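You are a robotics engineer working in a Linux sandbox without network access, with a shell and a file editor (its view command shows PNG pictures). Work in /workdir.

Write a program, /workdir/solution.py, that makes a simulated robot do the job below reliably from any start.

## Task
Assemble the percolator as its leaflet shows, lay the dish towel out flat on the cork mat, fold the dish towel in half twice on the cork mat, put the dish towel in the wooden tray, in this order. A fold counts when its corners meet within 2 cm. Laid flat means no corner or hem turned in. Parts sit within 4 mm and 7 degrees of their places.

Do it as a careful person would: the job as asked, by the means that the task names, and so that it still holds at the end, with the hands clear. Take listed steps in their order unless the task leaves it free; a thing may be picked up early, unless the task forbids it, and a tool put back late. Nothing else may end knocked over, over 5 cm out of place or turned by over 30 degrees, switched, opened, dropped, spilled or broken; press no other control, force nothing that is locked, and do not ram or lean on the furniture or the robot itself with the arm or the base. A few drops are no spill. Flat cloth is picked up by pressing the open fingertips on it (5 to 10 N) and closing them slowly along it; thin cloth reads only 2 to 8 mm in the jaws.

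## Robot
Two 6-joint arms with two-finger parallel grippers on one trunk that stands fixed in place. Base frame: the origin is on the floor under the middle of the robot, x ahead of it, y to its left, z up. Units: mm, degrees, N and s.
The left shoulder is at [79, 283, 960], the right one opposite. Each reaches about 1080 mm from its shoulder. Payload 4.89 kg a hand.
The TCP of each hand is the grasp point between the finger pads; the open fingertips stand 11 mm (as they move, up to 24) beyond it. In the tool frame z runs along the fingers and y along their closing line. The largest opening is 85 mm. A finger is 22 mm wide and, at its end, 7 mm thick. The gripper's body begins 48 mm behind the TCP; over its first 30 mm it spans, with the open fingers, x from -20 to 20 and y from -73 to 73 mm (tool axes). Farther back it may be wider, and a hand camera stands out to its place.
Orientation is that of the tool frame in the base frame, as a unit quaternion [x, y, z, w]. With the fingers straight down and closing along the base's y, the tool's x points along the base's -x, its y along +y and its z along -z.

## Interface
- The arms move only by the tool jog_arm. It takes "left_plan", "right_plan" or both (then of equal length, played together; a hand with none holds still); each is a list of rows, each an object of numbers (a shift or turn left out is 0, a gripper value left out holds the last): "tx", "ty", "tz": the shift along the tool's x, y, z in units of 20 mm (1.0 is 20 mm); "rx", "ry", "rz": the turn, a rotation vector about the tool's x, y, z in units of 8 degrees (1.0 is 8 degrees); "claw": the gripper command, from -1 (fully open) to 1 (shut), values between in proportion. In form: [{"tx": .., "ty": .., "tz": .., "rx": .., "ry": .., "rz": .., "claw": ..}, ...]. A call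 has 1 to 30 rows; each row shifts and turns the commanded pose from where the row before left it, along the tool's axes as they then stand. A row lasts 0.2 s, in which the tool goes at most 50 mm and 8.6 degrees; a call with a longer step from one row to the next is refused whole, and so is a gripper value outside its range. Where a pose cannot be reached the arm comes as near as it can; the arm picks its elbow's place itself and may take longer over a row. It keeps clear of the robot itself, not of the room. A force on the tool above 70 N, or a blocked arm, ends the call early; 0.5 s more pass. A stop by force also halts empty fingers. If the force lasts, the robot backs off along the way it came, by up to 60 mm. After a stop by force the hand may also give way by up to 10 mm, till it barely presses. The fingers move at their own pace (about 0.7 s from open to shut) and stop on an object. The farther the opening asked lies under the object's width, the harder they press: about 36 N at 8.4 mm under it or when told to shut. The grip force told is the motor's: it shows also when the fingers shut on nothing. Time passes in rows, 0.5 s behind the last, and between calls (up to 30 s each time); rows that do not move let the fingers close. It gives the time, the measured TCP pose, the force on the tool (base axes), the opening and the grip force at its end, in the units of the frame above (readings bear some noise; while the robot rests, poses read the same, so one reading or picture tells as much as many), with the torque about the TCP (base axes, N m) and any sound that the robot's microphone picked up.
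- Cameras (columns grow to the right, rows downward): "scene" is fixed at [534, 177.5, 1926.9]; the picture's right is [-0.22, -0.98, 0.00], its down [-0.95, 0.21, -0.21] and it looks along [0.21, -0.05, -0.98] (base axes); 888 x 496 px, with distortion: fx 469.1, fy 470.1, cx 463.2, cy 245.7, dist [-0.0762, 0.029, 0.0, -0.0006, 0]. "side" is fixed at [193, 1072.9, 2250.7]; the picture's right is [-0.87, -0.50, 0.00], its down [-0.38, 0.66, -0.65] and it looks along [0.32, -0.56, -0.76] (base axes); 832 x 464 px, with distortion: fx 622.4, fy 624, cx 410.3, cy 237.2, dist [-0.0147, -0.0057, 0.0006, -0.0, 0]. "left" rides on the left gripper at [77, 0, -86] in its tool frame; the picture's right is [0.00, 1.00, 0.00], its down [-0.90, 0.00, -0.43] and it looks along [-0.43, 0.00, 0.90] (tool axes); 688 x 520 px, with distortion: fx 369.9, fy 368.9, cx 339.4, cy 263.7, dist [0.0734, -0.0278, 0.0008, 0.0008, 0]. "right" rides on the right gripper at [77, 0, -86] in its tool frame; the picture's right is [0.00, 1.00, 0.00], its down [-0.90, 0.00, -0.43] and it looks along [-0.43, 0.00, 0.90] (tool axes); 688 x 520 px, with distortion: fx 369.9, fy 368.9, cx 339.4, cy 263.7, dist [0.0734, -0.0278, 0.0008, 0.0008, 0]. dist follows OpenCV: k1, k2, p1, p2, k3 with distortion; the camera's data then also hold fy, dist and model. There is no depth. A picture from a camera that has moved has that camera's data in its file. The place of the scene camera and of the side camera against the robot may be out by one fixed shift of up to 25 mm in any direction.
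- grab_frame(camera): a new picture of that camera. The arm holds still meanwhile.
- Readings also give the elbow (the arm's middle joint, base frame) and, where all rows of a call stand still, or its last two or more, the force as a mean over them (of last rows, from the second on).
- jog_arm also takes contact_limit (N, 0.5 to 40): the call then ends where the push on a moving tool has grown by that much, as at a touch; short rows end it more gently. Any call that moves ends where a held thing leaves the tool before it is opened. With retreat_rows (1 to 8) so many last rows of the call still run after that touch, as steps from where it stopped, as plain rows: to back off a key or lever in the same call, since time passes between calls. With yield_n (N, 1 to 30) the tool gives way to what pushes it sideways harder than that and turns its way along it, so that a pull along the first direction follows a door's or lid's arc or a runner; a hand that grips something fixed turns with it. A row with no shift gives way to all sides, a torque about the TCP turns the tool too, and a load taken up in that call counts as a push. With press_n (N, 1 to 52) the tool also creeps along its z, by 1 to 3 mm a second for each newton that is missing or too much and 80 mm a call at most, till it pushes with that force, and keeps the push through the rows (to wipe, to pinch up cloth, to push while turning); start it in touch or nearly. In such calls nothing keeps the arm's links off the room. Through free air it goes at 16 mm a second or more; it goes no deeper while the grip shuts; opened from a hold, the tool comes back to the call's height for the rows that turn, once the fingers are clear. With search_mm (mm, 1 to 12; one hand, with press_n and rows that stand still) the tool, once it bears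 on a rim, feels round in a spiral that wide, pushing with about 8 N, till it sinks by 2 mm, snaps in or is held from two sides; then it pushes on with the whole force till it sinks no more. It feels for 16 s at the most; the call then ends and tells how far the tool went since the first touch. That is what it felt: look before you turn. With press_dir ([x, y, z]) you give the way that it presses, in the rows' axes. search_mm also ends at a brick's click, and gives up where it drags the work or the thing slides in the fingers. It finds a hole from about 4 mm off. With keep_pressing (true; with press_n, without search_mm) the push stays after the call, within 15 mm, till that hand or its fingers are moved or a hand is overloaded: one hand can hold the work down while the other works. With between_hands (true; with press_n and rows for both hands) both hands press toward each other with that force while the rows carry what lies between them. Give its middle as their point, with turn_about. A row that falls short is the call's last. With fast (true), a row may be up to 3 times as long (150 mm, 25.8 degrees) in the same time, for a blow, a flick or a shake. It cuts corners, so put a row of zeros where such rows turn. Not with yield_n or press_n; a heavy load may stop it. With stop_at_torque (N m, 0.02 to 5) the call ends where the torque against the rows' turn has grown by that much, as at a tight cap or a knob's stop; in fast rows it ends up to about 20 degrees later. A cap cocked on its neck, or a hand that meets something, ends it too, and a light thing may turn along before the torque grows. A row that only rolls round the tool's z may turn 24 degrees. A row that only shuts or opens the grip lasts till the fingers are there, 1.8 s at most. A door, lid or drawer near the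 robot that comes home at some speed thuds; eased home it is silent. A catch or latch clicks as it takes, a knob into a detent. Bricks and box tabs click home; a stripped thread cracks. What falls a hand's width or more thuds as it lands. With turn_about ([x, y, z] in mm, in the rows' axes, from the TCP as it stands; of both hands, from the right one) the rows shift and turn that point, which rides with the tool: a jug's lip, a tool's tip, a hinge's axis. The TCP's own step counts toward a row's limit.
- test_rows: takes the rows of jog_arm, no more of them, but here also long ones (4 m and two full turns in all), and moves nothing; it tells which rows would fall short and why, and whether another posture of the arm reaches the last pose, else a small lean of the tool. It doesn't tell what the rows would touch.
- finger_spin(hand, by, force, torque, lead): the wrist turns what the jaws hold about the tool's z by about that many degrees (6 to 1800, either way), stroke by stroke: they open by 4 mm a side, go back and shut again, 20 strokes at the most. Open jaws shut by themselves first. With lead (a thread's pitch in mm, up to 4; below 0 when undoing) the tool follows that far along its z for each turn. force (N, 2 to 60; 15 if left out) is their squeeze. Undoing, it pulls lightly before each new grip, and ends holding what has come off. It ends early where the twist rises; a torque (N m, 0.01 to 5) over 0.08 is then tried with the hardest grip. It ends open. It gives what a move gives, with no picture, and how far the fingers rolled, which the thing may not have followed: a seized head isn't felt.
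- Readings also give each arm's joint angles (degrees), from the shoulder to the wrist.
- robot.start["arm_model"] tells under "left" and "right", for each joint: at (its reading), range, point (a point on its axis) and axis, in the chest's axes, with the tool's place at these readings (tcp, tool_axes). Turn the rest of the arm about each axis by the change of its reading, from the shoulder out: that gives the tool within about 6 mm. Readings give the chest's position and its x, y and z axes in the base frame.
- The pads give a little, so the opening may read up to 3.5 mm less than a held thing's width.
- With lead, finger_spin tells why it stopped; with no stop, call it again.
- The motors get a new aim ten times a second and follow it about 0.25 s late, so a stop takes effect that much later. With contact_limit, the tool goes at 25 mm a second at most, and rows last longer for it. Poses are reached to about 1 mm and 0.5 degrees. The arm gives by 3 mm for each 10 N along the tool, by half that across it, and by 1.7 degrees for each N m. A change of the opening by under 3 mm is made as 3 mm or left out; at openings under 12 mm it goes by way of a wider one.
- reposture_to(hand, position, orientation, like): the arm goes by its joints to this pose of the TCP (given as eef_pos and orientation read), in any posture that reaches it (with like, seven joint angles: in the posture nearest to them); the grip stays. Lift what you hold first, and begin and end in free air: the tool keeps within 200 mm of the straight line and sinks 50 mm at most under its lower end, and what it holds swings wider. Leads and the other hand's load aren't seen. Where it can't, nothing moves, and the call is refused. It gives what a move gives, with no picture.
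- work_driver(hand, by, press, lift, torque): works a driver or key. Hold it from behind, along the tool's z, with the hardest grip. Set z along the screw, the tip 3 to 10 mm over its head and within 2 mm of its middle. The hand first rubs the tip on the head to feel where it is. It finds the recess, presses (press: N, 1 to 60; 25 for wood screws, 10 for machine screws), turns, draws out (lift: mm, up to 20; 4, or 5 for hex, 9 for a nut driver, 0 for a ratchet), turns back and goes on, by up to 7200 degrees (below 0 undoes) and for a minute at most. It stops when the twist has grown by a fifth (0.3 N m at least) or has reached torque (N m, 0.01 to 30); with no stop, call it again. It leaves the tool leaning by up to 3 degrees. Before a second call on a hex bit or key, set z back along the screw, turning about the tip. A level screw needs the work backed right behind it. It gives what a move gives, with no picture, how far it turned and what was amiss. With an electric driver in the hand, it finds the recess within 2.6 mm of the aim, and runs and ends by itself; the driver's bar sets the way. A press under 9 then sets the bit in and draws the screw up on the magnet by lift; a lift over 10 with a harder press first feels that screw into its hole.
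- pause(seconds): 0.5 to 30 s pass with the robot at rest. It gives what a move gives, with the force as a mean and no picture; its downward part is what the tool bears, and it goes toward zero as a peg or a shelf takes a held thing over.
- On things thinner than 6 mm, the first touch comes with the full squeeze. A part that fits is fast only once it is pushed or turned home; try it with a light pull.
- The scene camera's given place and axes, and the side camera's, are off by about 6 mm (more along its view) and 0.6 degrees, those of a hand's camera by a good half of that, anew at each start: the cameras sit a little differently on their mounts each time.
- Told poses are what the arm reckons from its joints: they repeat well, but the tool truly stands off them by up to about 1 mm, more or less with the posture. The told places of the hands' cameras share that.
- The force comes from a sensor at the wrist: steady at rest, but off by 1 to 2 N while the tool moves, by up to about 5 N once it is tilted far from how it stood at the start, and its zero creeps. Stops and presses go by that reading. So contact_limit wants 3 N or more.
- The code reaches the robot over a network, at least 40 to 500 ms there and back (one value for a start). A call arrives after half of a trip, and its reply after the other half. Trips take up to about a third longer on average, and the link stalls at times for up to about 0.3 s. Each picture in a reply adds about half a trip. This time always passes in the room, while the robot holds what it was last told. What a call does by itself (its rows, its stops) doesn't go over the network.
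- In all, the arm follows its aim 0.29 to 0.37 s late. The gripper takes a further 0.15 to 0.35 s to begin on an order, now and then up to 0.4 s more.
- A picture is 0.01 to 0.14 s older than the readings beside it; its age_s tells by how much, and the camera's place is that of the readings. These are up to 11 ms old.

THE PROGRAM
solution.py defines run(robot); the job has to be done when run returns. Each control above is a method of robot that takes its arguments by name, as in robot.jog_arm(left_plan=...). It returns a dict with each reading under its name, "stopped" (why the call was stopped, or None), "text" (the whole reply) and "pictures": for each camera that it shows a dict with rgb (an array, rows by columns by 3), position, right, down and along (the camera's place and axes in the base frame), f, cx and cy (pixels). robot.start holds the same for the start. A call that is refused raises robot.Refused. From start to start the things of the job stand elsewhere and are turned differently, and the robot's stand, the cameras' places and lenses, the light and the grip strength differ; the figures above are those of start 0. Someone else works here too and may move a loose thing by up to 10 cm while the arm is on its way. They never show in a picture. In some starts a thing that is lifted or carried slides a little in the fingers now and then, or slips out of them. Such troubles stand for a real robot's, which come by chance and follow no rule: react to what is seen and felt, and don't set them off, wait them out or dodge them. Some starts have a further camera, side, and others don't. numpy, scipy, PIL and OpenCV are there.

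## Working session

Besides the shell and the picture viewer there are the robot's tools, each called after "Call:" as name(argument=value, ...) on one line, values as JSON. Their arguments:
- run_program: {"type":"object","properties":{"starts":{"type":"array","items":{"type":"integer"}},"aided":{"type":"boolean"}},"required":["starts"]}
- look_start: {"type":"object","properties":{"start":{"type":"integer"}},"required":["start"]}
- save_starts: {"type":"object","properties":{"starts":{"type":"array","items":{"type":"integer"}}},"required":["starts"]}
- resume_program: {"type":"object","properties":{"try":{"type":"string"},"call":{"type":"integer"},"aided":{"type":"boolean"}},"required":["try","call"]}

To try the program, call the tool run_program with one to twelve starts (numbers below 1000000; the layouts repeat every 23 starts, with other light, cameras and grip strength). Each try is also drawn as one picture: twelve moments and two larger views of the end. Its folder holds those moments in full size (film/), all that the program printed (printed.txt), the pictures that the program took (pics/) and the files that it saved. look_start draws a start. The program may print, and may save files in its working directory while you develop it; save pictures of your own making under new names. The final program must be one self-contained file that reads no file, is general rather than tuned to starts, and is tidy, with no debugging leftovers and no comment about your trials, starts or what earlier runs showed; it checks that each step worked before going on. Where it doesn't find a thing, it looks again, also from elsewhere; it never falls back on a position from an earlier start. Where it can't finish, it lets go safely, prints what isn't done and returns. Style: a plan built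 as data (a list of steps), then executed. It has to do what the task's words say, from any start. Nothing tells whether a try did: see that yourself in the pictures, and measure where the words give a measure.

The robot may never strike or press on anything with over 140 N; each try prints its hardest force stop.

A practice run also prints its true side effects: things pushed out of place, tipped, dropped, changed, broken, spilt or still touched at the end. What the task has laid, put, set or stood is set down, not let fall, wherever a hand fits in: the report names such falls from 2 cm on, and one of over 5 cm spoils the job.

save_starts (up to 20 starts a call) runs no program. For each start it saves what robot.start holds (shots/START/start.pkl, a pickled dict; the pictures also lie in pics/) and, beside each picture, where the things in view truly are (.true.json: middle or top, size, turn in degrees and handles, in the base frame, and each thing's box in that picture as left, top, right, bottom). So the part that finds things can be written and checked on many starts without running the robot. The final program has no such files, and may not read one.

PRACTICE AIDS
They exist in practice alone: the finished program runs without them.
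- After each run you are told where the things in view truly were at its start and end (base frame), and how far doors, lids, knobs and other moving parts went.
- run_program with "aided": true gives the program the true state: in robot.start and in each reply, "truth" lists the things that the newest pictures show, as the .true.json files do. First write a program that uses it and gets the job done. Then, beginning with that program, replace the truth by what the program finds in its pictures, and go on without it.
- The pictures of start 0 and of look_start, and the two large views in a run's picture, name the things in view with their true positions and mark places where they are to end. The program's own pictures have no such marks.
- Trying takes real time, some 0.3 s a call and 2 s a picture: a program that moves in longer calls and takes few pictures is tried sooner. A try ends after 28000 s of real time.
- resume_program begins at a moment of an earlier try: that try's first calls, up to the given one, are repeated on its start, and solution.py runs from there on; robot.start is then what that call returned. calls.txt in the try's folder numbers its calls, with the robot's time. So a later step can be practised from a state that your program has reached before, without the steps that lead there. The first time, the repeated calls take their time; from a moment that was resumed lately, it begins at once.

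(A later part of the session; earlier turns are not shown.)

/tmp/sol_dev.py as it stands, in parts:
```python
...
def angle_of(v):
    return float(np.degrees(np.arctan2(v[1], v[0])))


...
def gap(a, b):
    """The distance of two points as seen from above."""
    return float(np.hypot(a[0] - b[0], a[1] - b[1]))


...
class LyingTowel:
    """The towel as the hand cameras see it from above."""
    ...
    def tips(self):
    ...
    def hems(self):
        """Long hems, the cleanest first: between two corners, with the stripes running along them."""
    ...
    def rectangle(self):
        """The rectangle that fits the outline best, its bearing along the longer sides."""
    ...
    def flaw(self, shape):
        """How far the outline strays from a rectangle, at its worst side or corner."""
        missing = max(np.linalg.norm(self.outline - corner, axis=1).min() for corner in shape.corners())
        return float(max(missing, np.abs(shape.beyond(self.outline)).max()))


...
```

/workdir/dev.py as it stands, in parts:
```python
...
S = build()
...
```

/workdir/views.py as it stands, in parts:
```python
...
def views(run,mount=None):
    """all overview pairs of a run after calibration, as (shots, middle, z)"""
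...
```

```bash
cd /workdir && cat p/50_towel.py
```

```text
# ---------------------------------------------------------------- handling the towel

HANG_HEIGHT = 1500.0
EMPTY_GRIP, JAMMED_GRIP = 0.8, 8.0
CORNER_PINCH, CREASE_PINCH = 36.0, 42.0
OVERHANG, PRESS_INSET = 18.0, 34.0
DEBUG = False


def laying_way(end, way, hanging, drag):
    """Fingertip places that brush the hanging cloth onto the surface and draw it out toward 'end'."""
    stations = ((hanging + drag + 25, hanging + 25), (hanging + drag - 5, hanging - 8),
                (hanging - 15, hanging - 28), (30, 26), (0, 0))
    return [end - back * way + height * UP for back, height in stations]


class Towel:
    """Spreading, folding and stowing the towel."""

    def __init__(self, arms, table):
        self.arms, self.table = arms, table
        self.last_lay = 0
        self.spot = self.open_side = None

    @property
    def middle(self):
        """Where the towel is spread: on the mat, toward the side away from the percolator."""
        return self.table.mat.middle + (-28, -45)

    def view(self, middle=None):
        middle = self.middle if middle is None else middle
        for height in (LOOK_HEIGHT, LOOK_HEIGHT + 130):
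            try:
                seen = LyingTowel(self.table.overview(middle, height), middle, self.table.mat_z + 2)
            except Trouble:
                if height > LOOK_HEIGHT:
                    raise
                continue
            if seen.whole:
                break
            middle = np.array([middle[0], seen.middle[1]])
        shape = seen.rectangle()
        note_towel(self.arms, "view")
        note("  seen", shape.middle, "b%.0f %.0fx%.0f flaw %.0f area %.2f" % (shape.bearing, shape.length, shape.width, seen.flaw(shape), seen.area / 126000), seen.whole)
        return seen

    def holds(self, hands):
        return all(EMPTY_GRIP < self.arms.opening(hand) < 14 for hand in hands)

    def pinch(self, grips, opening, layers=1, side_by_side=False, force=8, apart=0):
        """Pinches up a ridge of cloth with each hand at its (place, bearing of the camera).

        A hand that cannot reach upright leans about its closing line, so that both fingertips bear.
        Hands that work side by side lean alike.
        """
        tips_z = self.table.mat_z + 2 + 1.5 * layers

        def pose(hand, angle):
            place, camera = grips[hand]
            return by_fingertips(at(place, tips_z), lean(down(camera + 180), 180 + wrap(camera - 180, 180), angle))

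        def least_lean(hand):
            angles = sorted(range(-24, 25, 2), key=abs)
            return next((a for a in angles if arm_plane(hand, *pose(hand, a))[1] <= LONGEST_STRETCH - 2), 0)

        leans = {hand: least_lean(hand) for hand in grips}
        if side_by_side:
            far = max(grips, key=lambda hand: grips[hand][0][0])
            leans = {hand: max(leans.values()) + (0 if hand == far else apart) for hand in grips}
        poses = {hand: pose(hand, leans[hand]) for hand in grips}
        self.arms.move({hand: [(place + 130 * UP, frame), (place + 25 * UP, frame)]
                        for hand, (place, frame) in poses.items()}, opening=opening)
        self.arms.move(poses, pace=15)
        self.arms.pinch(grips, force)
        note_towel(self.arms, "pinched")
        if not self.holds(grips):
            raise Trouble("the fingers shut without cloth")

    def let_go(self):
        """Lowers whatever cloth the hands hold onto the mat, opens them and lifts them clear."""
        for hand in SIDE:
            if self.holds([hand]) and self.arms.place(hand)[2] > self.table.mat_z + 60:
                self.lower(hand)
        self.arms.grip(SIDE, 45)
        self.arms.move({hand: self.arms.shifted(hand, max(0, self.table.mat_z + 170 - self.arms.place(hand)[2]) * UP)
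                        for hand in SIDE})

    def lower(self, hand):
        other, side = OTHER[hand], SIDE[hand]
        height = max(self.arms.place(hand)[2], self.table.mat_z + 200)
        aside = at(self.middle + (-60, -side * 330), self.table.mat_z + 330)
        if self.holds([other]):
            aside = at(self.middle + (0, -side * 130), self.table.mat_z + 45)
        self.arms.move({hand: [(at(self.middle + (60, side * 100), height), lean(facing(hand), 180, 30)),
                               (at(self.middle + (0, side * 100), self.table.mat_z + 45), facing(hand))],
                        other: [(at(aside, height), lean(facing(other), 180, 30)), (aside, facing(other))]})

    # -- from a heap to two flaps

    def hang_pose(self, hand):
        place = at([self.middle[0], np.clip(self.table.mat.middle[1], -50, 40)], HANG_HEIGHT)
        return place, self.held(hand, 60, 25)

    @staticmethod
    def held(hand, tilt, inward=0):
        """The frame in which a hand holds hanging cloth: fingers tipped forward and turned inward."""
        yaw = -SIDE[hand] * inward
        return lean(facing(hand, yaw), yaw + 180, tilt)

    @staticmethod
    def level_view(hand, point, inward, distance):
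        frame = ahead(-SIDE[hand] * inward, 65)
        return point - distance * heading(-SIDE[hand] * inward) - frame @ CAMERA_PLACE, frame

    def hang_up(self, hand, first):
        """Raises the held towel, by way of the pose 'first', while the other hand turns to watch it."""
        place, frame = self.hang_pose(hand)
        watcher = OTHER[hand]
        self.arms.move({hand: [first, (place, frame)],
                        watcher: [self.arms.shifted(watcher, 0), self.level_view(watcher, at(place, 1080), 35, 400)]},
                       ramp=6, rest=4)
        if not self.holds([hand]):
            raise Trouble("the towel slipped out of the fingers")

    def lowest_corner(self, hand):
        """Where the hanging towel's lowest corner is, from level views of it."""
        guess, rays = at(self.arms.place(OTHER[hand]), 1080), []
        for inward, distance in ((35, 400), (55, 300), (15, 300), (45, 260), (25, 260)):
            self.arms.move({hand: self.level_view(hand, guess, inward, distance)}, rest=2, opening=FULL_OPENING)
            ray = hanging_tip(self.arms.look(hand), guess)
            if ray is None:
                continue
            rays.append(ray)
            if len(rays) < 3:
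                guess[2] = ray[0][2] + ray[1][2] * gap(guess, ray[0]) / np.hypot(*ray[1][:2])
                guess[2] = np.clip(guess[2], HANG_HEIGHT - 560, HANG_HEIGHT - 200)
                continue
            point, miss = min((meeting_point(some) for some in combinations(rays, 3)), key=lambda found: found[1])
            note("  tip", point, "miss %.1f" % miss, len(rays))
            if miss < 6 and gap(point, guess) < 160:
                return point
        raise Trouble("the hanging towel's lowest corner was not found")

    def take_lowest_corner(self, hand):
        """Grips that corner; gives the distance between the hands."""
        frame = ahead(-35 * SIDE[hand], 85)
        for _ in range(3):
            place = self.lowest_corner(hand) + 16 * UP - 6 * frame[:, 2]
            note_towel(self.arms, "hanging")
            self.arms.move({hand: [(place - 110 * frame[:, 2], frame), (place, frame)]}, ramp=2, rest=1)
            self.arms.grip([hand], 0)
            if self.holds([hand]):
                return float(np.linalg.norm(self.arms.place("left") - self.arms.place("right")))
            self.arms.move({hand: self.arms.shifted(hand, -120 * frame[:, 2])}, opening=FULL_OPENING, rest=3)
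        raise Trouble("the hanging corner could not be gripped")

    def hand_over(self, taker, span):
        """The taker becomes the upper hand; the other lets go below it."""
        giver, side = OTHER[taker], SIDE[taker]
        line, span = at(self.hang_pose(taker)[0], 1190), min(0.8 * span, 330)
        across = np.array([0.0, side, 0.0])
        self.arms.move({taker: [(line + span / 2 * across, self.held(taker, 70, 30)),
                                (line + 20 * across, self.held(taker, 60, 25))],
                        giver: [(line - span / 2 * across, self.held(giver, 60, 30)),
                                (line + 20 * across - 0.7 * span * (across + UP), self.held(giver, 50, 30))]})
        self.arms.grip([giver], FULL_OPENING)
        self.hang_up(taker, self.arms.shifted(taker, 60 * UP))

    def open_out(self, seen):
        """Gets hold of two opposite corners and lays the towel down between them, in two flaps."""
        self.last_lay = 0
        reach = np.linalg.norm(seen.outline - seen.middle, axis=1) - 0.3 * (seen.outline[:, 0] - seen.middle[0])
        edge = seen.outline[np.argmax(reach)]
        near = seen.grid.xy[seen.mask & (np.linalg.norm(seen.grid.xy - edge, axis=2) < 70)].mean(axis=0)
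        inward = unit(near - edge)
        place = edge + 35 * inward
        upper = "left" if place[1] > 60 else "right"
        yaw = wrap(angle_of(inward), 180)
        aside = at(self.middle + (-150, -SIDE[upper] * 380), self.table.mat_z + 300)
        self.arms.move({OTHER[upper]: (aside, ahead(SIDE[upper] * 30, 40)),
                        upper: (at(place, self.table.mat_z + 150), down(yaw))}, opening=65)
        self.arms.move({upper: (at(place, self.table.mat_z + 60), down(yaw))})
        self.arms.move({upper: (at(place, self.table.mat_z + 10), down(yaw))}, contact=4)
        self.arms.pinch([upper])
        if not self.holds([upper]):
            raise Trouble("the fingers shut without cloth")
        self.hang_up(upper, self.arms.shifted(upper, 130 * UP))
        for turn_over in range(4):
            span = self.take_lowest_corner(OTHER[upper])
            note("  span", round(span))
            if turn_over > 0 and span > TOWEL_LENGTH:
                break
            upper = OTHER[upper]
            self.hand_over(upper, span)
        else:
            raise Trouble("no two opposite corners were caught")
        line, mat = self.hang_pose(upper)[0], self.table.mat.middle

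        def way(hand, side):
            y = max(mat[1] - 20, -90) + side * span / 2
            between = [line[0] + 30, line[1] + side * 170, 1250 if hand == upper else 1100]
            stations = ((90, 306, 50), (140, 256, 50), (-160, 31, 35))
            return [(np.array(between), self.held(hand, 68, 15))] + [
                (np.array([mat[0] + x, y, self.table.mat_z + z]), self.held(hand, tilt)) for x, z, tilt in stations]

        self.arms.move({hand: way(hand, side) for hand, side in SIDE.items()}, pace=38, ramp=3)
        note_towel(self.arms, "diagonal")
        self.arms.grip(SIDE, 35)
        self.arms.move({hand: [self.arms.shifted(hand, np.array([-20, 20 * side, 25])),
                               self.arms.shifted(hand, np.array([-20, 20 * side, 130]))] for hand, side in SIDE.items()})

    # -- from a long hem to flat

    @staticmethod
    def corner_grip(seen, hem, tip, other_tip, slant):
        """Where to pinch one end of a hem, and the way from the outer finger to the inner one."""
        along = unit(other_tip.place - tip.place)
        way = np.cos(np.radians(slant)) * along - np.sin(np.radians(slant)) * hem.outward
        outer = tip.place + (9 + slant / 9) * along - 14 * hem.outward
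        for _ in range(12):
            if seen.depth_at([outer])[0] < 7:
                outer = outer + 1.5 * heading(tip.inward)[:2]
        return outer + CORNER_PINCH / 2 * way, way

    def lay_by_hem(self, seen, hem):
        """Lifts the towel by both ends of a long hem and draws it out over the mat."""
        slant, release = RND.choice([(0, 'press'), (0, 'press'), (0, 'air'), (45, 'press')])
        tips = dict(zip(SIDE, sorted(hem.tips, key=lambda tip: -tip.place[1])))
        grips = {hand: self.corner_grip(seen, hem, tips[hand], tips[OTHER[hand]], slant) for hand in SIDE}
        note("  hem", [(t.place, round(t.angle)) for t in tips.values()], "merit %.2f" % hem.merit, slant, release)
        span = gap(grips["left"][0], grips["right"][0]) - CORNER_PINCH * np.cos(np.radians(slant)) + 4
        self.last_lay = 1 if hem.outward[0] > 0 else -1
        way = self.last_lay * heading(0)
        swing = wrap(angle_of(way) - angle_of(hem.outward))
        cameras = {hand: 180 + wrap(angle_of(grips[hand][1]) + swing - 90, 180) for hand in SIDE}
        self.pinch({hand: (grips[hand][0], cameras[hand] - swing) for hand in SIDE}, CORNER_PINCH)
        height = 5 if release == 'press' else 14
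        end = at(self.middle, self.table.mat_z + height) + (TOWEL_WIDTH / 2 - 14 - slant / 3) * way
        stations = laying_way(end, way, TOWEL_WIDTH - 20 - height - slant / 2, 40)
        ways = {hand: [by_fingertips(station + (0, side * span / 2, 0), down(cameras[hand] + 180)) for station in stations]
                for hand, side in SIDE.items()}
        lifts = {hand: self.arms.shifted(hand, 90 * UP - 25 * at(hem.outward, 0)) for hand in SIDE}
        self.arms.move({hand: [lifts[hand], (ways[hand][0][0] + 25 * UP, ways[hand][0][1])] for hand in SIDE},
                       pace=38, ramp=3, rest=2)
        note_towel(self.arms, "hung")
        self.arms.move(ways, pace=35, ramp=2)
        note_towel(self.arms, "laid"); self.arms.look("right")
        self.arms.smooth_open({hand: -heading(angle_of(grips[hand][1]) + swing) for hand in SIDE}, CORNER_PINCH + 8,
                              4 if release == 'press' else 0)
        self.arms.move({hand: self.arms.shifted(hand, 90 * UP) for hand in SIDE})

    def lies_as(self, seen, length, width, slack):
        shape = seen.rectangle()
        return max(abs(shape.length - length), abs(shape.width - width), seen.flaw(shape) - 3) <= slack

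    def spread(self, attempt):
        passes = 0
        for _ in range(7):
            seen = self.view()
            if self.lies_as(seen, TOWEL_LENGTH, TOWEL_WIDTH, 8):
                return
            hems = seen.hems()
            note("  hems", [(round(h.merit, 2), round(angle_of(h.outward))) for h in hems[:4]])
            hems = [hem for hem in hems if hem.merit > 0.3 and seen.area > 0.45 * TOWEL_LENGTH * TOWEL_WIDTH]
            if hems and passes < 4:
                passes += 1
                self.lay_by_hem(seen, max(hems, key=lambda hem: hem.merit - 0.2 * self.last_lay * hem.outward[0]))
            else:
                passes = 0
                self.open_out(seen)
        raise Trouble("the towel would not lie flat")

    # -- taking an edge by its faces

    def slide(self, ways, opening=0.0):
        """Presses the fingertips on the cloth and slides it; each way is a list of (place, frame)."""
        def poses(way, height):
            return [by_fingertips(at(place, self.table.mat_z + height), frame, opening) for place, frame in way]

        self.arms.move({hand: poses(way[:1], 110) + poses(way[:1], 35) for hand, way in ways.items()}, opening=opening)
        self.arms.move({hand: poses(way[:1], 6) for hand, way in ways.items()}, pace=15)
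        self.arms.move({hand: poses(way[1:], 6) for hand, way in ways.items()}, pace=12, press=7, rest=1)
        self.arms.move({hand: self.arms.shifted(hand, 60 * UP) for hand in ways})

    def splayed(self, hand, tilt, splay):
        """The frame for an edge that runs along y, the wrist set outward by splay."""
        return lean(self.held(hand, 90, splay), 0, 90 - tilt)

    def grip_faces(self, ys, splay=0):
        """Grips, at these y, the cloth that hangs over the table's front edge."""
        def way(hand, tilt):
            frame = self.splayed(hand, tilt, splay)
            tips = np.array([self.table.front - 1 - splay / 6, ys[hand], self.table.mat_z - 2])
            return [by_fingertips(tips + (-40, 0, 75), self.splayed(hand, 45, splay)),
                    by_fingertips(tips - 40 * frame[:, 2], frame), by_fingertips(tips, frame)]

        def flattest(hand):
            ways = [way(hand, tilt) for tilt in range(80, 49, -2)]
            return next((w for w in ways if max(arm_plane(hand, *pose)[2] for pose in w) < SHARPEST_BEND), ways[-1])

        self.arms.move({hand: flattest(hand) for hand in ys}, pace=30, opening=64)
        if DEBUG: [self.arms.look(h) for h in ys]
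        self.arms.grip(ys, 0)
        note_towel(self.arms, "pinched")
        if not self.holds(ys):
            raise Trouble("the fingers shut without cloth")

    def take_near_edge(self, corners, inset):
        """Slides the edge between two corners over the table's front and grips it near both ends."""
        along = unit(corners["left"] - corners["right"])
        inward = np.array([along[1], -along[0]])
        middle, half = (corners["left"] + corners["right"]) / 2, gap(*corners.values()) / 2 - inset
        goal = np.array([self.table.front - OVERHANG, middle[1]])
        self.slide({hand: [(middle + side * half * along + PRESS_INSET * inward, facing(hand, angle_of(inward))),
                           (goal + (PRESS_INSET, side * (half + 1)), facing(hand))] for hand, side in SIDE.items()})
        note_towel(self.arms, "slid")
        return {hand: middle[1] + side * half for hand, side in SIDE.items()}

    @staticmethod
    def ends(corners, near):
        """The left and the right one of the two near or the two far corners."""
        pair = sorted(sorted(corners, key=lambda corner: corner[0], reverse=not near)[:2], key=lambda corner: -corner[1])
        return dict(zip(SIDE, pair))

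    def lay_by_near_edge(self, seen):
        """Takes the near hem by its faces, lifts the towel and draws it out toward the robot."""
        ys = self.take_near_edge(self.ends(seen.corners(), near=True), 16)
        self.grip_faces(ys)
        half, depth = (ys["left"] - ys["right"]) / 2, OVERHANG - 2
        end = at(self.middle, self.table.mat_z + 7) - (TOWEL_WIDTH / 2 - depth - 3, 0, 0)
        stations = laying_way(end, heading(180), TOWEL_WIDTH - depth - 7, 25)
        stations = [np.array([self.table.front + 60, ys["left"] - half, self.table.mat_z + 170]), stations[0] + 20 * UP] + stations
        ways = {hand: [by_fingertips(station + (0, side * half, 0), self.held(hand, tilt))
                       for station, tilt in zip(stations, (50, 40, 40, 40, 40, 48, 52))] for hand, side in SIDE.items()}
        self.arms.move({hand: way[:2] for hand, way in ways.items()}, pace=38, ramp=3, rest=2)
        note_towel(self.arms, "hung")
        self.arms.move({hand: way[2:] for hand, way in ways.items()}, pace=35, ramp=2)
        self.release(SIDE, heading(180))

    def release(self, hands, way):
        """Opens the fingers on an edge just laid down and strokes it flat along the way."""
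        note_towel(self.arms, "laid")
        self.arms.move({hand: self.arms.shifted(hand, 3 * UP) for hand in hands}, opening=18, rest=3)
        self.arms.move({hand: [self.arms.shifted(hand, 30 * way + 2 * UP), self.arms.shifted(hand, 38 * way + 80 * UP)]
                        for hand in hands}, pace=25)

    # -- folding

    def fold_once(self, attempt):
        """Lifts the towel along its middle line, so that it hangs in half, and lays it down."""
        shape = self.view().rectangle()
        far = "left" if shape.middle[1] > 0 else "right"
        way = heading(90 * SIDE[far])
        crease, span = wrap(shape.bearing + 90, 180), shape.width - 50
        middle, hanging = at(shape.middle, self.table.mat_z), shape.length / 2 - CREASE_PINCH / 2

        def pair(point, bearing, tilt=0, reach=span + 1):
            frame = lean(down(bearing), angle_of(way), tilt)
            return {hand: by_fingertips(point + (1 if hand == far else -1) * reach / 2 * heading(bearing), frame) for hand in SIDE}

        def through(pairs):
            return {hand: [poses[hand] for poses in pairs] for hand in SIDE}

        self.arms.move(through([pair(middle + (-30, 0, 200), -45 * -SIDE[far], 0, span + 70),
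                                pair(middle + (-30, 0, 160), crease, 0, span + 20)]), opening=CREASE_PINCH)
        self.pinch({hand: (shape.middle + (1 if hand == far else -1) * span / 2 * heading(crease)[:2], crease + 180)
                    for hand in SIDE}, CREASE_PINCH, side_by_side=True)
        self.spot = np.array([self.table.mat.middle[0] - MAT_SIZE[0] / 2 + TOWEL_WIDTH / 2 + 10, 55 * SIDE[far]])
        self.open_side = -SIDE[far]
        end = at(self.spot, self.table.mat_z + 8) + (shape.length / 4 - CREASE_PINCH / 2) * way
        stations = laying_way(end, way, hanging - 8, 25)
        top = stations[0][2] - middle[2] + 8
        self.arms.move(through([pair(middle + (-12, 0, 0.55 * top), crease), pair(middle + (-20, 0, top), crease, 10),
                                pair(stations[0] + 8 * UP, 0, 30)]), pace=30, ramp=3, rest=2)
        note_towel(self.arms, "hung")
        self.arms.move(through([pair(station, 0, tilt) for station, tilt in zip(stations, (30, 30, 30, 30, 35))]), pace=30, ramp=2)
        note_towel(self.arms, "laid")
        self.arms.move({hand: self.arms.shifted(hand, 5 * UP) for hand in SIDE}, opening=24, rest=2)
        self.arms.move({hand: [self.arms.shifted(hand, 25 * way + 10 * UP), self.arms.shifted(hand, 40 * way + 90 * UP)]
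                        for hand in SIDE})
        self.arms.move(through([pair(at(self.spot + (-30, 0), self.table.mat_z + 230), 45 * SIDE[far], 0, span + 70)]))

    def fold_again(self, attempt):
        """Takes the near edge by its faces and carries it over onto the far one."""
        inset, depth = 22, OVERHANG - 2
        ys = self.take_near_edge(self.ends(self.view(self.spot).corners(), near=True), inset)
        goals = self.ends(self.view(self.spot - (60, 0)).corners(), near=False)
        self.grip_faces(ys, 9)
        along = unit(goals["left"] - goals["right"])
        onward = np.array([along[1], -along[0], 0])
        goal = (goals["left"] + goals["right"]) / 2 - (depth + 1) * onward[:2]
        half, ways = (ys["left"] - ys["right"]) / 2, {}
        for hand, side in SIDE.items():
            start = np.array([self.table.front - 2, ys[hand], self.table.mat_z])
            end = at(goal + side * half * along, self.table.mat_z + 9)
            ways[hand] = [by_fingertips(start + part * (end - start) + height * UP, self.splayed(hand, tilt, 9))
                          for part, height, tilt in zip((.12, .3, .5, .72, .9, 1), (45, 90, 118, 95, 50, 0), (55, 30, 5, -12, -12, -12))]
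        self.arms.move(ways, pace=22, ramp=2)
        if DEBUG: [self.arms.look(h) for h in SIDE]
        self.release(SIDE, onward)
        self.spot = (goals["left"] + goals["right"]) / 2 - (TOWEL_WIDTH / 4, 0)

    # -- into the tray

    def draw_open_end(self, shape, outward, goal):
        """Draws the bundle by its open end, in a curve, till that end faces the robot at 'goal'."""
        start = shape.middle + (shape.length / 2 - PRESS_INSET) * heading(outward)[:2]
        goal = goal + (PRESS_INSET, 0)
        bend = wrap(180 - outward)
        pull = start + gap(start, goal) * 0.4 * heading(outward)[:2], goal + (gap(start, goal) * 0.4, 0)
        way = []
        for part in np.linspace(0, 1, 6):
            weights = [(1 - part) ** 3, 3 * (1 - part) ** 2 * part, 3 * (1 - part) * part ** 2, part ** 3]
            way.append((weights @ np.array([start, *pull, goal]), down(-bend * (1 - min(1, 1.25 * part)))))
        self.slide({"right": way}, FULL_OPENING)
        note_towel(self.arms, "slid")

    def stow(self, attempt):
        def aside():
            self.arms.move({"left": (at(self.middle + (-170, 400), self.table.mat_z + 300), facing("left"))})

        shape = self.view(self.spot).rectangle()
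        aside()
        tray = self.table.find_tray()
        goal = np.array([self.table.front + 40, shape.middle[1] + self.open_side * 150])
        self.draw_open_end(shape, 90 * self.open_side + wrap(shape.bearing - 90, 180), goal)
        shape = self.view(goal + (100, 0)).rectangle()
        aside()
        goal = np.array([self.table.front - OVERHANG, shape.middle[1] - 0.5 * shape.length * np.sin(np.radians(shape.bearing))])
        self.draw_open_end(shape, 180 + shape.bearing, goal)
        if DEBUG: self.view(goal + (100, 0)); aside()
        offset = -self.open_side * -12
        self.grip_faces({"right": goal[1] + offset})
        depth, floor = OVERHANG - 2, self.table.mat_z - MAT_THICKNESS + TRAY_FLOOR
        hanging = shape.length - depth - 12
        end = at(tray.middle + (depth + 8 - shape.length / 2, offset), floor + 12)
        stations = [np.array([self.table.front + 40, goal[1] + offset, floor + 120]),
                    np.array([self.table.front + 150, goal[1] + offset, floor + hanging + 75]),
                    end + (hanging + 5, 0, hanging + 63), end + (hanging + 5, 0, hanging + 5), end + (hanging - 15, 0, hanging - 22),
                    end + (22, 0, 20), end]
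        way = [by_fingertips(station, self.held("right", tilt)) for station, tilt in zip(stations, (55, 30, 25, 25, 25, 25, 25))]
        self.arms.move({"right": way[:2]}, pace=28, ramp=3, rest=1)
        note_towel(self.arms, "hung")
        if DEBUG: self.arms.move({'left': viewpoint(stations[1] - 110 * UP, ahead(-45, 55), 330)}, rest=2); self.arms.look('left')
        self.arms.move({"right": way[2:3]}, pace=28, ramp=4, rest=3)
        note_towel(self.arms, "over")
        self.arms.move({"right": way[3:]}, pace=22, ramp=2)
        note_towel(self.arms, "laid")
        self.arms.move({"right": self.arms.shifted("right", 3 * UP)}, opening=18, rest=3)
        self.arms.move({"right": [self.arms.shifted("right", np.array([-22, 0, 14])), self.arms.shifted("right", np.array([-30, 0, 90]))]}, pace=20)
        self.arms.move({"right": viewpoint(at(tray.middle + (25, 0), floor), ahead(0, 18), 380)}, rest=2, opening=FULL_OPENING)
        self.arms.look("right")
        note_towel(self.arms, "stowed")
```

```bash
cd /workdir && cat p/25_part_sight.py p/45_percolator.py; cat x/base.py x/perc.py dev_run_towel.py; cat lr.sh pl.sh tv.py views.py
```

```text
# ---------------------------------------------------------------- seeing the percolator's parts

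def edge_field(shot, grid, z):
    """The edges seen from above, as strength (0 to 1) times exp(2i * direction), and what is in view."""
    colours, seen = shot.sample(grid.points(z), fingers_too=True)
    pixel = max(grid.step, (shot.pose()[0][2] - z) / shot.focal[0]) / grid.step
    logs = np.log(colours + 12)
    slopes = sum(part * pixel * ndimage.gaussian_filter(logs, (0.8 * pixel, 0.8 * pixel, 0), order=order)
                 for part, order in ((1, (1, 0, 0)), (1j, (0, 1, 0))))
    field = (slopes ** 2).sum(axis=2)
    strength = np.sqrt(np.abs(field)) + 1e-6
    seen = cv2.erode(seen.astype(np.uint8), grid.disc(2 * pixel * grid.step))
    return seen * field / (strength * (strength + 0.06)), seen.astype(np.float32)


def circle_scores(field, seen, step, radius):
    """For each place as a circle's middle: the edges along that circle, and the share of it in view."""
    reach = int(radius / step) + 2
    offsets = np.subtract(*np.meshgrid(np.arange(-reach, reach + 1), -1j * np.arange(-reach, reach + 1), indexing="ij"))
    ring = np.maximum(0, 1 - np.abs(np.abs(offsets) - radius / step))
    ring /= ring.sum()
    facing_out = ring * np.exp(2j * np.angle(offsets))

    def summed(layer, weights):
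        return cv2.filter2D(layer.astype(np.float32), -1, weights.astype(np.float32), borderType=cv2.BORDER_CONSTANT)

    return summed(field.real, facing_out.real) + summed(field.imag, facing_out.imag), summed(seen, ring)


def find_circles(shots, circles, base_z, middle, reach, step):
    """How well a stack of level circles (radius, height) fits within reach of a middle, and where."""
    margin = max(radius for radius, _ in circles) + 4
    grid = Grid(middle, reach + margin, reach + margin, step)
    edges, share = sum(np.array(circle_scores(*edge_field(shot, grid, base_z + height), step, radius))
                       for shot in shots for radius, height in circles)
    score = edges / np.maximum(share, 0.4 * len(shots) * len(circles))
    score[np.abs(grid.xy - middle[:2]).max(axis=2) > reach + margin / 2] = 0
    place = peak(score)
    return (0.0, middle) if place is None else (float(score.max()), grid.place(place))


# ---------------------------------------------------------------- assembling the percolator

@dataclass(frozen=True)
class Part:
    """A round part: its edges as (radius, height), the neck it is gripped by and how high it sits in the pot."""
    name: str
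    circles: tuple
    height: float
    neck: float = 0.0
    grip_depth: float = 0.0
    play: float = 12.0
    seat: float = 0.0


POT = Part("coffee pot", ((43, 114.5), (40.7, 115)), 115)
STEM = Part("pump stem", ((37, 2), (37, 2), (4, 126.3)), 128, 8, 26, seat=4)
BASKET = Part("coffee basket", ((4.5, 36), (29.1, 36.2), (26.3, 35.7)), 36, 13, 16, play=7, seat=76)
SPREADER = Part("spreader plate", ((4.6, 12), (29.1, 2.5)), 12, 15, 8.5, seat=112)
LID = Part("coffee pot lid", ((45, 8.3), (37, 21), (12, 35.5)), 39, 24, 13, seat=109)
PARTS = (STEM, BASKET, SPREADER, LID)
STEM_TOP = ((4, 126.3), (8.3, 72.8))
CARRY_HEIGHT = 145.0


class Percolator:
    """Finding the parts and fitting them, with the left hand."""

    def __init__(self, arms, table):
        self.arms, self.table = arms, table
        self.pot = None
        self.way_back = []

    @property
    def top(self):
        return self.table.mat_z - MAT_THICKNESS

    @property
    def middle(self):
        return self.table.mat.middle + (-10, 420)

    def move(self, way, **options):
        return self.arms.move({"left": way}, **options)

    def risen(self, height=CARRY_HEIGHT + FINGERTIP + 15):
        """The present pose, raised to where the fingers pass over everything."""
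        return self.arms.shifted("left", max(0, self.top + height - self.arms.place("left")[2]) * UP)

    # -- looking

    def look_round(self, middle):
        shots = []
        for x in (-70, 80):
            self.move([self.risen(), viewpoint(at(middle + (x, 0), self.top), ahead(0, -12), 400)],
                      rest=2, opening=FULL_OPENING)
            shots.append(self.arms.look("left"))
        return shots

    @staticmethod
    def locate(shots, circles, near, reach, least=0.35):
        """Where a stack of circles stands, at the height of 'near' and within reach of it; else None."""
        score, place = find_circles(shots, circles, near[2], near, reach, 1.0) if reach > 10 else (1.0, near)
        if score > 0.8 * least:
            score, place = find_circles(shots, circles, near[2], place, min(reach, 8), 0.3)
        note("  locate", circles[0], round(score, 2), place)
        return at(place, near[2]) if score > least else None

    def find_pot(self):
        """Finds the pot; gives the pictures that show it and the table round it."""
        for shift in ((0, 0), (40, -120), (40, 120)):
            shots = self.look_round(self.middle + shift)
            self.pot = self.locate(shots, POT.circles, at(self.middle + shift, self.top), 260, 0.45)
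            if self.pot is not None:
                return shots
        raise Trouble("the coffee pot was not found")

    def in_pot(self, part):
        """Where the part's foot is, if it is seen on the pot; two slanting views give its height."""
        shots, bearing = [], arm_plane("left", self.pot, down())[0]
        place = self.pot + (part.seat + part.height + 75) * UP
        for yaw in (-45, 45):
            self.move([self.risen(), (place, down(bearing + yaw))], rest=2, opening=FULL_OPENING)
            shots.append(self.arms.look("left"))
        circles = STEM_TOP if part is STEM else part.circles
        heights = self.top + part.seat + np.arange(-1.5, 10, 1.5)
        fits = [(*find_circles(shots, circles, z, self.pot, 8, 0.4), z) for z in heights]
        score, place, z = max(fits, key=lambda fit: fit[0])
        note("  in pot", np.array([f[0] for f in fits]) * 100, place - self.pot[:2], z - self.top - part.seat)
        note_parts(self.arms, part, "done")
        return at(place, z) if score > 0.42 else None

    def sits(self, part, foot):
        return foot is not None and foot[2] - self.top - part.seat < 2 and gap(foot, self.pot) < 9

    def find(self, part):
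        """Where the part's foot is, on the table, on the mat or on the pot."""
        shots = self.find_pot()
        foot = self.locate(shots, part.circles, at(self.middle, self.top), 260, 0.55)
        note_parts(self.arms, part, "round")
        if foot is not None and gap(foot, self.pot) > 50:
            return at(foot, self.table.mat_z if self.table.mat.beyond(foot) < 0 else self.top)
        foot = self.in_pot(part)
        if foot is None:
            raise Trouble(f"the {part.name} was not found")
        return foot

    # -- handling

    @staticmethod
    def holding(part, foot, frame):
        """The tool pose that has a part by its neck."""
        return by_fingertips(foot + (part.height - part.grip_depth) * UP, frame)

    def holds(self, part):
        return abs(self.arms.opening("left") - part.neck) < 2.5

    def frames(self, part, foot):
        """The tool frames for taking a part and for fitting it, tipped alike and no more than reach asks."""
        def reaches(point, frame):
            poses = (self.holding(part, point + z * UP, frame) for z in (0, self.top + CARRY_HEIGHT - point[2]))
            return all(arm_plane("left", *pose)[1] < LONGEST_STRETCH - 4 for pose in poses)

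        bearing = arm_plane("left", self.pot, down())[0]
        distance = gap(foot, self.pot)
        toward_pot = np.clip(angle_of(self.pot - foot), -130, 130) if distance > 50 else bearing
        for tilt in range(16 if 50 < distance < 100 and part is not STEM else 0, 41, 2):
            for yaw in np.linspace(toward_pot, bearing, 5):
                if reaches(foot, ahead(yaw, tilt)) and reaches(self.pot, ahead(bearing, tilt)):
                    return ahead(yaw, tilt), ahead(bearing, tilt)
        raise Trouble(f"the {part.name} is out of reach")

    def take(self, part, foot):
        """Grips the part by its neck; gives where its foot is, and the frame in which to fit it."""
        circles = STEM_TOP if part is STEM and gap(foot, self.pot) < 50 else part.circles
        for _ in range(4):
            frame, fitting = self.frames(part, foot)
            place, _ = self.holding(part, foot + (part.grip_depth + 28) * UP - 8 * at(frame[:, 0], 0), frame)
            self.move([self.risen(), (at(place, max(self.risen()[0][2], place[2])), frame), (place, frame)],
                      opening=part.neck + 14, rest=2)
            expected, foot = foot, self.locate([self.arms.look("left")], circles, foot, 30, 0.45)
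            note_parts(self.arms, part, "hover")
            if foot is None:
                raise Trouble(f"the {part.name} is no longer where it was seen")
            if gap(foot, expected) < 4:
                break
        self.move(self.holding(part, foot + (part.grip_depth + 8) * UP, frame), opening=part.neck + part.play, rest=1)
        place, _ = self.holding(part, foot, frame)
        if self.move((place, frame), contact=5) and self.arms.place("left")[2] > place[2] + 6:
            raise Trouble(f"the fingers met something above the {part.name}'s neck")
        self.arms.grip(["left"], max(0, part.neck - 9))
        if not self.holds(part):
            raise Trouble(f"the fingers missed the {part.name}")
        self.way_back = [self.arms.shifted("left", (self.top + CARRY_HEIGHT - foot[2]) * UP), self.arms.shifted("left", 0)]
        return foot, fitting

    def sink(self, search=None):
        """Presses gently along the upright till the held part sinks no further."""
        press = {"press_n": 5, "press_dir": (-UP @ self.arms.frame("left")).tolist()}
        if search:
            self.arms.jog({"left": [{"tx": 0.0}] * 4}, **{**press, "press_n": 8}, search_mm=search)
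        for _ in range(6):
            before = self.arms.place("left")[2]
            self.arms.jog({"left": [{"tx": 0.0}] * 5}, **press)
            if before - self.arms.place("left")[2] < 1:
                return

    def insert(self, part, offset, frame):
        """Brings the held part, whose foot lies at offset in the tool's axes, to its seat; tells if it got there."""
        def foot():
            return self.arms.place("left") + self.arms.frame("left") @ offset

        def carrying(point, height):
            return at(point, self.top + height) - frame @ offset, frame

        self.move([self.arms.shifted("left", (self.top + CARRY_HEIGHT - foot()[2]) * UP),
                   carrying(self.pot + (0, 80, 0), CARRY_HEIGHT)], pace=35, ramp=3, rest=2)
        note_parts(self.arms, part, "beside")
        if not self.holds(part):
            raise Trouble(f"the {part.name} slipped out of the fingers")
        shots = [self.arms.look("left")]
        held, pot = self.locate(shots, part.circles, foot(), 25, 0.3), self.locate(shots, POT.circles, self.pot, 120)
        if held is None or pot is None:
            raise Trouble(f"the {part.name} in the fingers, or the pot, is not seen")
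        offset = (held - self.arms.place("left")) @ self.arms.frame("left")
        note("  offset", offset)
        self.pot = goal = pot
        if part in (BASKET, SPREADER):
            tip = self.locate(shots, STEM_TOP, pot + STEM.seat * UP, 6, 0.3)
            goal = pot if tip is None else tip
        entry = (POT.height if part in (STEM, LID) else STEM.seat + STEM.height) + 4
        self.move([carrying(goal, CARRY_HEIGHT), carrying(goal, entry)], pace=25, ramp=2, rest=1)
        for _ in range(3):
            note("  off", (goal - foot())[:2])
            if gap(goal, foot()) > 0.4:
                self.move(self.arms.shifted("left", at(goal - foot(), 0)), rest=1)
        note_parts(self.arms, part, "over")
        self.move(self.arms.shifted("left", (self.top + part.seat - 3 - foot()[2]) * UP), contact=4)
        for search in (None, 3, 5):
            if not self.holds(part):
                raise Trouble(f"the {part.name} slipped out of the fingers")
            self.sink(search)
            above = foot()[2] - self.top - part.seat
            note("  above", round(above, 1), (goal - foot())[:2])
            if above < 2:
                break
        return above < 8

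    def fit(self, part, attempt):
        foot = self.find(part)
        if self.sits(part, foot):
            return
        foot, frame = self.take(part, foot)
        offset = (foot - self.arms.place("left")) @ self.arms.frame("left")
        if not any(self.insert(part, offset, frame) for _ in range(3)):
            raise Trouble(f"the {part.name} would not go in")
        self.way_back = []
        self.arms.grip(["left"], part.neck + 7)
        if not self.sits(part, self.in_pot(part)):
            raise Trouble(f"the {part.name} does not sit in its place")

    def let_go(self):
        """Puts back a part that is still held, and lifts the hand clear."""
        if self.way_back and any(self.holds(part) for part in PARTS):
            above, (place, frame) = self.way_back
            self.move([self.risen(above[0][2] - self.top), above, (place + 12 * UP, frame)], pace=30, ramp=2)
            self.move((place - 6 * UP, frame), contact=4)
        self.way_back = []
        self.arms.grip(["left"], min(FULL_OPENING, self.arms.opening("left") + 8))
        self.move(self.risen())


def corners(arms):
    for t in arms.state.get('truth', []):
        if t['name'] == 'dish towel': return np.array(t['own_corners'])

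def setup(robot, mat=(810.4, 38.7), left=(-.2, .3, -.1, -1.4, -3.3, -4.8), right=(0, -.2, -.2, -.9, .8, -2.1)):
    arms = Arms(robot); table = Table(arms); towel = Towel(arms, table)
    arms.mounts['left'][:] = left; arms.mounts['right'][:] = right
    table.mat = Rectangle(np.array(mat), 0, *MAT_SIZE); table.mat_z = 743.8; table.front = 589.0
    return arms, table, towel

def rub(arms, shifts, force, pace=10.0, spin=0):
    n = int(np.ceil(max([abs(spin) / 6] + [np.linalg.norm(s) / pace for s in shifts.values()])))
    rows = {}
    for h, s in shifts.items():
        rows[h] = [{"tx": 0.0}] * 2
        for k in range(n):
            fr = turn(UP, spin * k / n) @ arms.frame(h)
            rows[h].append({**dict(zip(("tx", "ty", "tz"), (np.asarray(s, float) @ fr / n / 20).tolist())), "rz": -spin / n / 8})
        rows[h].append({"tx": 0.0})
    arms.jog(rows, press_n=force)

def run(robot):
    import traceback, os
    if os.path.exists('/workdir/queue.txt'):
        Q = open('/workdir/queue.txt').read().split('\n')
        if Q[0]: V.update(eval(Q[0])); open('/workdir/queue.txt', 'w').write('\n'.join(Q[1:])); note('STEP', V)
    try: experiment(robot)
    except Exception: note('EXC', traceback.format_exc())


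def run(robot):
    import traceback
    arms = Arms(robot); table = Table(arms); perc = Percolator(arms, table)
    try:
        table.survey(0)
        arms.move({"right": (np.array([600., -350, 1050]), down())})
        for part in PARTS:
            for k in range(3):
                note('STEP', part.name, k)
                try:
                    perc.fit(part, k); break
                except Trouble as e:
                    note('TROUBLE', e)
                    perc.let_go()
            else:
                break
    except Exception:
        note('EXC', traceback.format_exc())


def run(robot):
    import traceback, random
    arms = Arms(robot); table = Table(arms); towel = Towel(arms, table)
    table.survey(0)
    def attempt(f, n, *a):
        for k in range(n):
            if _t.time() - note_state.t0 > 1700: return False
            note('STEP', f.__name__, k, *a)
            try:
                f(k, *a); return True
            except Trouble as e:
                note('TROUBLE', e)
                try: towel.let_go()
                except Trouble as e: note('TROUBLE2', e)
        return False
    try:
        if attempt(towel.spread, 3) and attempt(towel.fold_once, 2) and attempt(towel.fold_again, 3): attempt(towel.stow, 2)
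    except Exception:
        note('EXC', traceback.format_exc())
#!/bin/bash
# log of the newest run: towel lines and the move before each
cd /workdir; d=${1:-$(ls -d runs/*|tail -1)}; grep -B1 -E "^(TOWEL|EXC|TROUBLE|STEP|  |<)" $d/log.txt | grep -v -E "^--|overview" | sed -E 's/stopped in row [0-9]+ //; s/; the comm[a-z ]*//' | cut -c1-${2:-135}
#!/bin/bash
# short percolator log of a batch
cd /workdir; for d in runs/$1_start*; do echo "== $d"; grep -E "^(STEP|TROUBLE|EXC|  above|  in pot|PART.* done|<run)|left the tool" $d/log.txt | sed -E 's/stopped in row [0-9]+ //; s/ r\[[0-9].*//; s/PART (coffee pot|coffee|pump|spreader) //; s/STEP (coffee pot|coffee|pump|spreader) /#/' | cut -c1-${2:-130} | tr '\n' '|' | sed 's/|#/\n#/g'; echo; done
from views import *
import sys
run=sys.argv[1]; ims=[]
for n,sh,mid,z in views(run):
    try: seen=S.LyingTowel(sh,mid,z); c=seen.middle
    except S.Trouble: c=mid
    im=picture(sh,c,z,(200,280)); cv2.putText(im,f'{run[-7:]} {n}',(5,20),0,.7,(255,255,0),2); ims.append(im)
show(ims,min(len(ims),int(sys.argv[2]) if len(sys.argv)>2 else 4),1800)
from dev import *
import re
S.note=lambda *a:None
def views(run,mount=None):
    """all overview pairs of a run after calibration, as (shots, middle, z)"""
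    log=open(f'runs/{run}/log.txt').read()
    c=re.findall(r'calibrate \[(.*?)\]',log)
    m=np.array([float(x) for x in c[-1].split()]) if c else np.array([-.2,.3,-.1,-1.4,-3.3,-4.8,0,-.2,-.2,-.9,.8,-2.1,743.8])
    fs=[f for f in pics(run) if ('left' in f or 'right' in f) and not f.split('/')[-1].startswith('000')]
    out=[]
    for a,b in zip(fs,fs[1:]):
        na,nb=int(a.split('/')[-1].split('_')[0]),int(b.split('/')[-1].split('_')[0])
        if 'left' in a and 'right' in b and nb==na+1 and (na>20 or not c):
            ca=json.load(open(a[:-4]+'.json'))
            if ca['along'][2]<-.85 and ca['along'][1]<-.35 and ca['position'][2]>1150:
                sh=[shot(a,85,m[:6]),shot(b,85,m[6:12])]
                out.append((na,sh,(sh[0].tool_place+sh[1].tool_place)[:2]/2+(20,0),m[12]+2))
    return out
def picture(sh,mid,z,half=(200,260)):
    g=S.Grid(mid,*half,1.0); ims=[s.sample(g.points(z)) for s in sh]
    left=(g.xy[...,1]>mid[1])&ims[0][1]|~ims[1][1]
    return np.where(left[...,None],ims[0][0],ims[1][0])[::-1,::-1].copy()
```

View /workdir/start0/pics/000_scene.png

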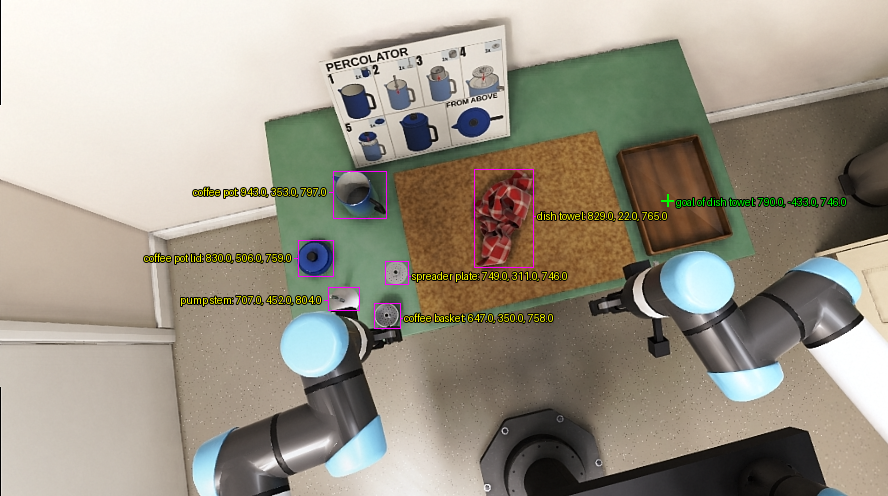

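```bash
cd /workdir && cat > t_hem.py <<'E'
from views import *
import sys
for run in sys.argv[1:]:
    for n,sh,mid,z in views(run)[1:]:
        try: seen=S.LyingTowel(sh,mid,z)
        except S.Trouble: continue
        r=seen.rectangle()
        print(run[-7:],n,'a%.2f %dx%d b%d f%d'%(seen.area/121302,r.length,r.width,r.bearing,seen.flaw(r)),[(round(h.merit,2),round(S.angle_of(h.outward)),round(S.gap(h.tips[0].place,h.tips[1].place)),[round(t.angle) for t in h.tips]) for h in seen.hems()[:3] if h.merit>.1])
E
python3 t_hem.py $(ls runs | grep -E '^017') | sed 's/np.float64//g; s/, /,/g' | cut -c1-150
```

```text
start10 67 a0.60 425x196 b-87 f87 [((0.81),37,403,[57,101]),((0.12),-35,396,[99,53])]
start10 78 a0.60 427x195 b-88 f86 [((0.82),37,396,[59,105])]
start10 88 a0.60 423x196 b-88 f86 [((0.82),36,390,[61,103])]
start10 101 a0.76 331x284 b89 f53 [((0.69),-1,349,[64,84])]
start11 66 a0.58 412x189 b89 f72 [((0.86),-29,404,[96,64])]
start11 76 a0.58 413x186 b88 f68 [((0.92),-33,402,[101,75])]
start11 89 a0.98 410x291 b-88 f15 [(0.99,-177,412,[100,88]),((0.92),3,395,[102,98])]
start11 100 a0.98 412x291 b-88 f19 [((0.96),-177,403,[104,92]),(0.96,3,403,[100,94])]
start11 113 a0.99 407x294 b87 f16 [((0.98),-2,396,[102,102]),((0.96),179,410,[104,92])]
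start11 126 a0.99 408x295 b88 f12 [(1.0,-1,415,[96,96]),((0.95),180,394,[107,102])]
start12 66 a0.48 353x206 b-57 f144 [(0.47,35,363,[84,98])]
start12 80 a0.70 314x289 b-85 f88 [((0.41),6,353,[122,100])]
start12 94 a0.71 313x289 b87 f76 [((0.31),-9,356,[63,98]),((0.24),-132,368,[98,116])]
start12 108 a0.75 329x292 b-85 f75 [((0.47),1,350,[56,98])]
start12 121 a0.92 390x288 b-84 f31 [(0.9,-177,412,[94,100]),(0.53,2,348,[85,96])]
start12 157 a0.64 426x197 b87 f103 [(0.93,-38,411,[90,95]),((0.31),-45,409,[90,122])]
start12 172 a0.98 406x294 b-89 f8 [(0.98,-179,414,[94,92]),((0.94),1,389,[102,102])]
start12 175 a0.98 406x294 b-89 f8 [(0.98,-179,414,[96,92]),((0.94),1,390,[102,104])]
start12 187 a0.51 295x209 b-59 f8 []
start12 204 a0.26 201x157 b-87 f5 []
start13 65 a0.63 440x193 b87 f104 [((0.88),-36,399,[127,91])]
start13 80 a0.98 405x292 b89 f16 [(0.99,-179,407,[100,90]),((0.9),2,396,[121,98])]
start13 90 a0.97 407x290 b89 f15 [((0.95),180,396,[102,108]),((0.92),2,402,[120,98])]
start13 103 a0.97 408x289 b86 f15 [((0.99),179,403,[102,102]),((0.91),-2,401,[120,86])]
start13 117 a0.98 406x293 b89 f27 [((0.9),2,407,[122,96]),((0.78),179,362,[109,98])]
start13 130 a0.83 402x252 b84 f25 [((0.82),176,384,[128,94])]
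start13 142 a0.55 318x217 b-80 f51 []
start13 179 a0.57 416x179 b89 f66 [((0.32),-23,407,[118,92]),((0.24),150,406,[110,118]),((0.13),25,405,[98,106])]
start13 191 a0.96 408x291 b86 f45 [((0.75),-1,405,[134,104]),((0.75),-5,371,[133,104]),((0.21),169,405,[102,127])]
start13 204 a0.93 402x291 b89 f59 [(0.98,180,410,[100,96])]
start13 216 a0.98 407x294 b88 f23 [((0.83),179,378,[120,102]),((0.8),-1,382,[134,100]),((0.33),3,414,[139,100])]
start13 228 a0.97 408x294 b-88 f35 [((0.93),-177,404,[120,100]),((0.8),2,370,[116,98])]
start13 262 a0.58 415x187 b88 f86 [((0.23),-30,408,[133,85])]
start14 64 a0.60 428x189 b89 f88 [((0.68),33,387,[50,99])]
start14 79 a0.90 391x287 b-89 f56 [((0.66),-2,361,[54,104]),((0.24),169,409,[96,121])]
start14 92 a0.90 394x284 b-88 f39 [((0.58),0,367,[71,100]),((0.22),171,408,[98,137])]
start14 106 a0.90 393x284 b-88 f40 [((0.53),-1,369,[64,94]),((0.2),170,411,[96,135])]
start14 115 a0.91 400x280 b89 f38 [((0.57),-1,373,[76,94]),((0.27),170,412,[94,132])]
start14 124 a0.92 406x279 b88 f36 [((0.66),177,357,[94,139]),(0.64,-2,373,[82,96]),((0.34),171,411,[94,133])]
_start2 65 a0.59 407x190 b88 f70 [((0.9),-32,413,[100,63]),(0.2,30,409,[80,100]),((0.1),35,397,[123,100])]
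_start2 80 a0.96 404x289 b-87 f9 [(0.98,-177,411,[98,88]),((0.93),2,391,[110,86])]
_start2 93 a0.99 408x293 b-89 f7 [(0.99,-180,398,[98,96]),((0.99),1,411,[104,92])]
_start2 97 a0.99 407x293 b-89 f7 [(1.0,-179,399,[100,96]),((0.99),1,412,[104,90])]
_start2 111 a0.51 297x208 b-59 f7 []
_start2 129 a0.28 207x161 b88 f16 []
_start4 68 a0.62 438x190 b86 f102 [(0.98,-37,411,[95,91]),((0.43),-43,412,[95,119])]
_start4 81 a0.55 424x163 b88 f45 []
_start4 120 a0.60 430x198 b-88 f92 [((0.52),35,393,[32,102])]
_start4 133 a0.92 395x286 b88 f18 [((0.91),176,407,[96,110]),((0.78),-3,368,[88,102])]
_start4 147 a0.97 405x292 b-88 f21 [((0.99),1,410,[78,96]),((0.89),-179,383,[96,110])]
_start4 160 a0.98 406x292 b-89 f9 [((0.97),180,408,[90,106]),(0.97,0,396,[100,102])]
_start4 163 a0.98 406x292 b-89 f8 [((0.98),180,404,[92,104]),((0.96),1,393,[100,102])]
_start4 175 a0.52 300x209 b-59 f9 []
_start4 192 a0.26 205x153 b89 f15 []
_start5 68 a0.60 427x193 b-89 f85 [((0.87),-34,407,[100,64])]
_start5 78 a0.59 426x193 b-89 f86 [((0.88),-35,397,[103,63])]
_start5 89 a0.59 425x192 b-89 f86 [((0.81),-34,396,[100,59]),((0.11),34,398,[67,99])]
_start5 102 a0.97 404x291 b89 f15 [(0.96,-179,411,[100,86]),((0.9),0,387,[108,98])]
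_start5 116 a0.97 404x293 b89 f32 [((0.99),-1,411,[102,92]),(0.84,179,368,[98,90])]
_start5 129 a0.97 405x292 b89 f17 [(0.97,0,394,[98,92]),((0.9),-180,390,[111,92])]
_start7 67 a0.36 442x108 b87 f57 [(0.51,-16,405,[102,91]),((0.16),158,398,[117,102])]
_start7 107 a0.47 429x149 b-89 f91 [(0.72,33,386,[78,99])]
_start7 117 a0.47 402x162 b-89 f97 [(0.54,36,381,[94,100])]
_start7 127 a0.49 338x206 b-61 f112 [(0.77,32,387,[84,99])]
_start7 140 a0.67 313x272 b89 f74 [(0.5,-1,380,[85,102])]
_start7 153 a0.69 316x270 b89 f60 [((0.57),0,374,[87,102])]
_start7 165 a0.73 322x273 b89 f36 [((0.65),-2,355,[88,102])]
_start7 178 a0.74 328x274 b-89 f32 [(0.68,0,359,[90,98])]
_start7 213 a0.61 424x190 b-88 f93 [((0.96),34,402,[103,97]),((0.37),41,413,[103,97])]
_start7 225 a0.97 405x290 b89 f9 [(0.97,179,411,[86,100]),((0.92),-1,388,[94,104])]
_start9 64 a0.62 435x193 b87 f100 [((0.91),-35,405,[100,74]),((0.42),-41,409,[100,119])]
_start9 79 a0.97 406x292 b89 f18 [(0.97,-179,415,[100,92]),((0.87),0,376,[102,87])]
_start9 92 a0.98 407x293 b89 f17 [(0.99,0,413,[100,90]),((0.82),180,377,[121,98])]
_start9 106 a0.93 387x290 b89 f18 [((0.84),179,394,[125,94]),((0.8),0,366,[80,73])]
_start9 119 a0.98 407x293 b89 f15 [((0.9),-1,394,[121,88]),((0.9),-178,395,[124,100])]
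_start9 165 a0.61 427x198 b88 f85 [((0.74),-38,389,[126,71])]
_start9 180 a0.33 379x107 b-6 f32 []
_start9 214 a0.62 433x203 b88 f95 [((0.5),-34,386,[120,92])]
_start9 226 a0.95 406x290 b83 f49 [(0.98,174,409,[96,88])]
_start9 238 a0.97 406x293 b88 f35 [(0.96,179,393,[98,80]),((0.72),-2,361,[127,98])]
_start9 250 a0.97 406x294 b-88 f43 [(0.99,-179,403,[98,84]),((0.68),1,351,[123,96])]
_start9 262 a0.97 403x294 b88 f36 [((0.75),179,367,[118,76]),((0.69),-2,361,[135,98])]
```

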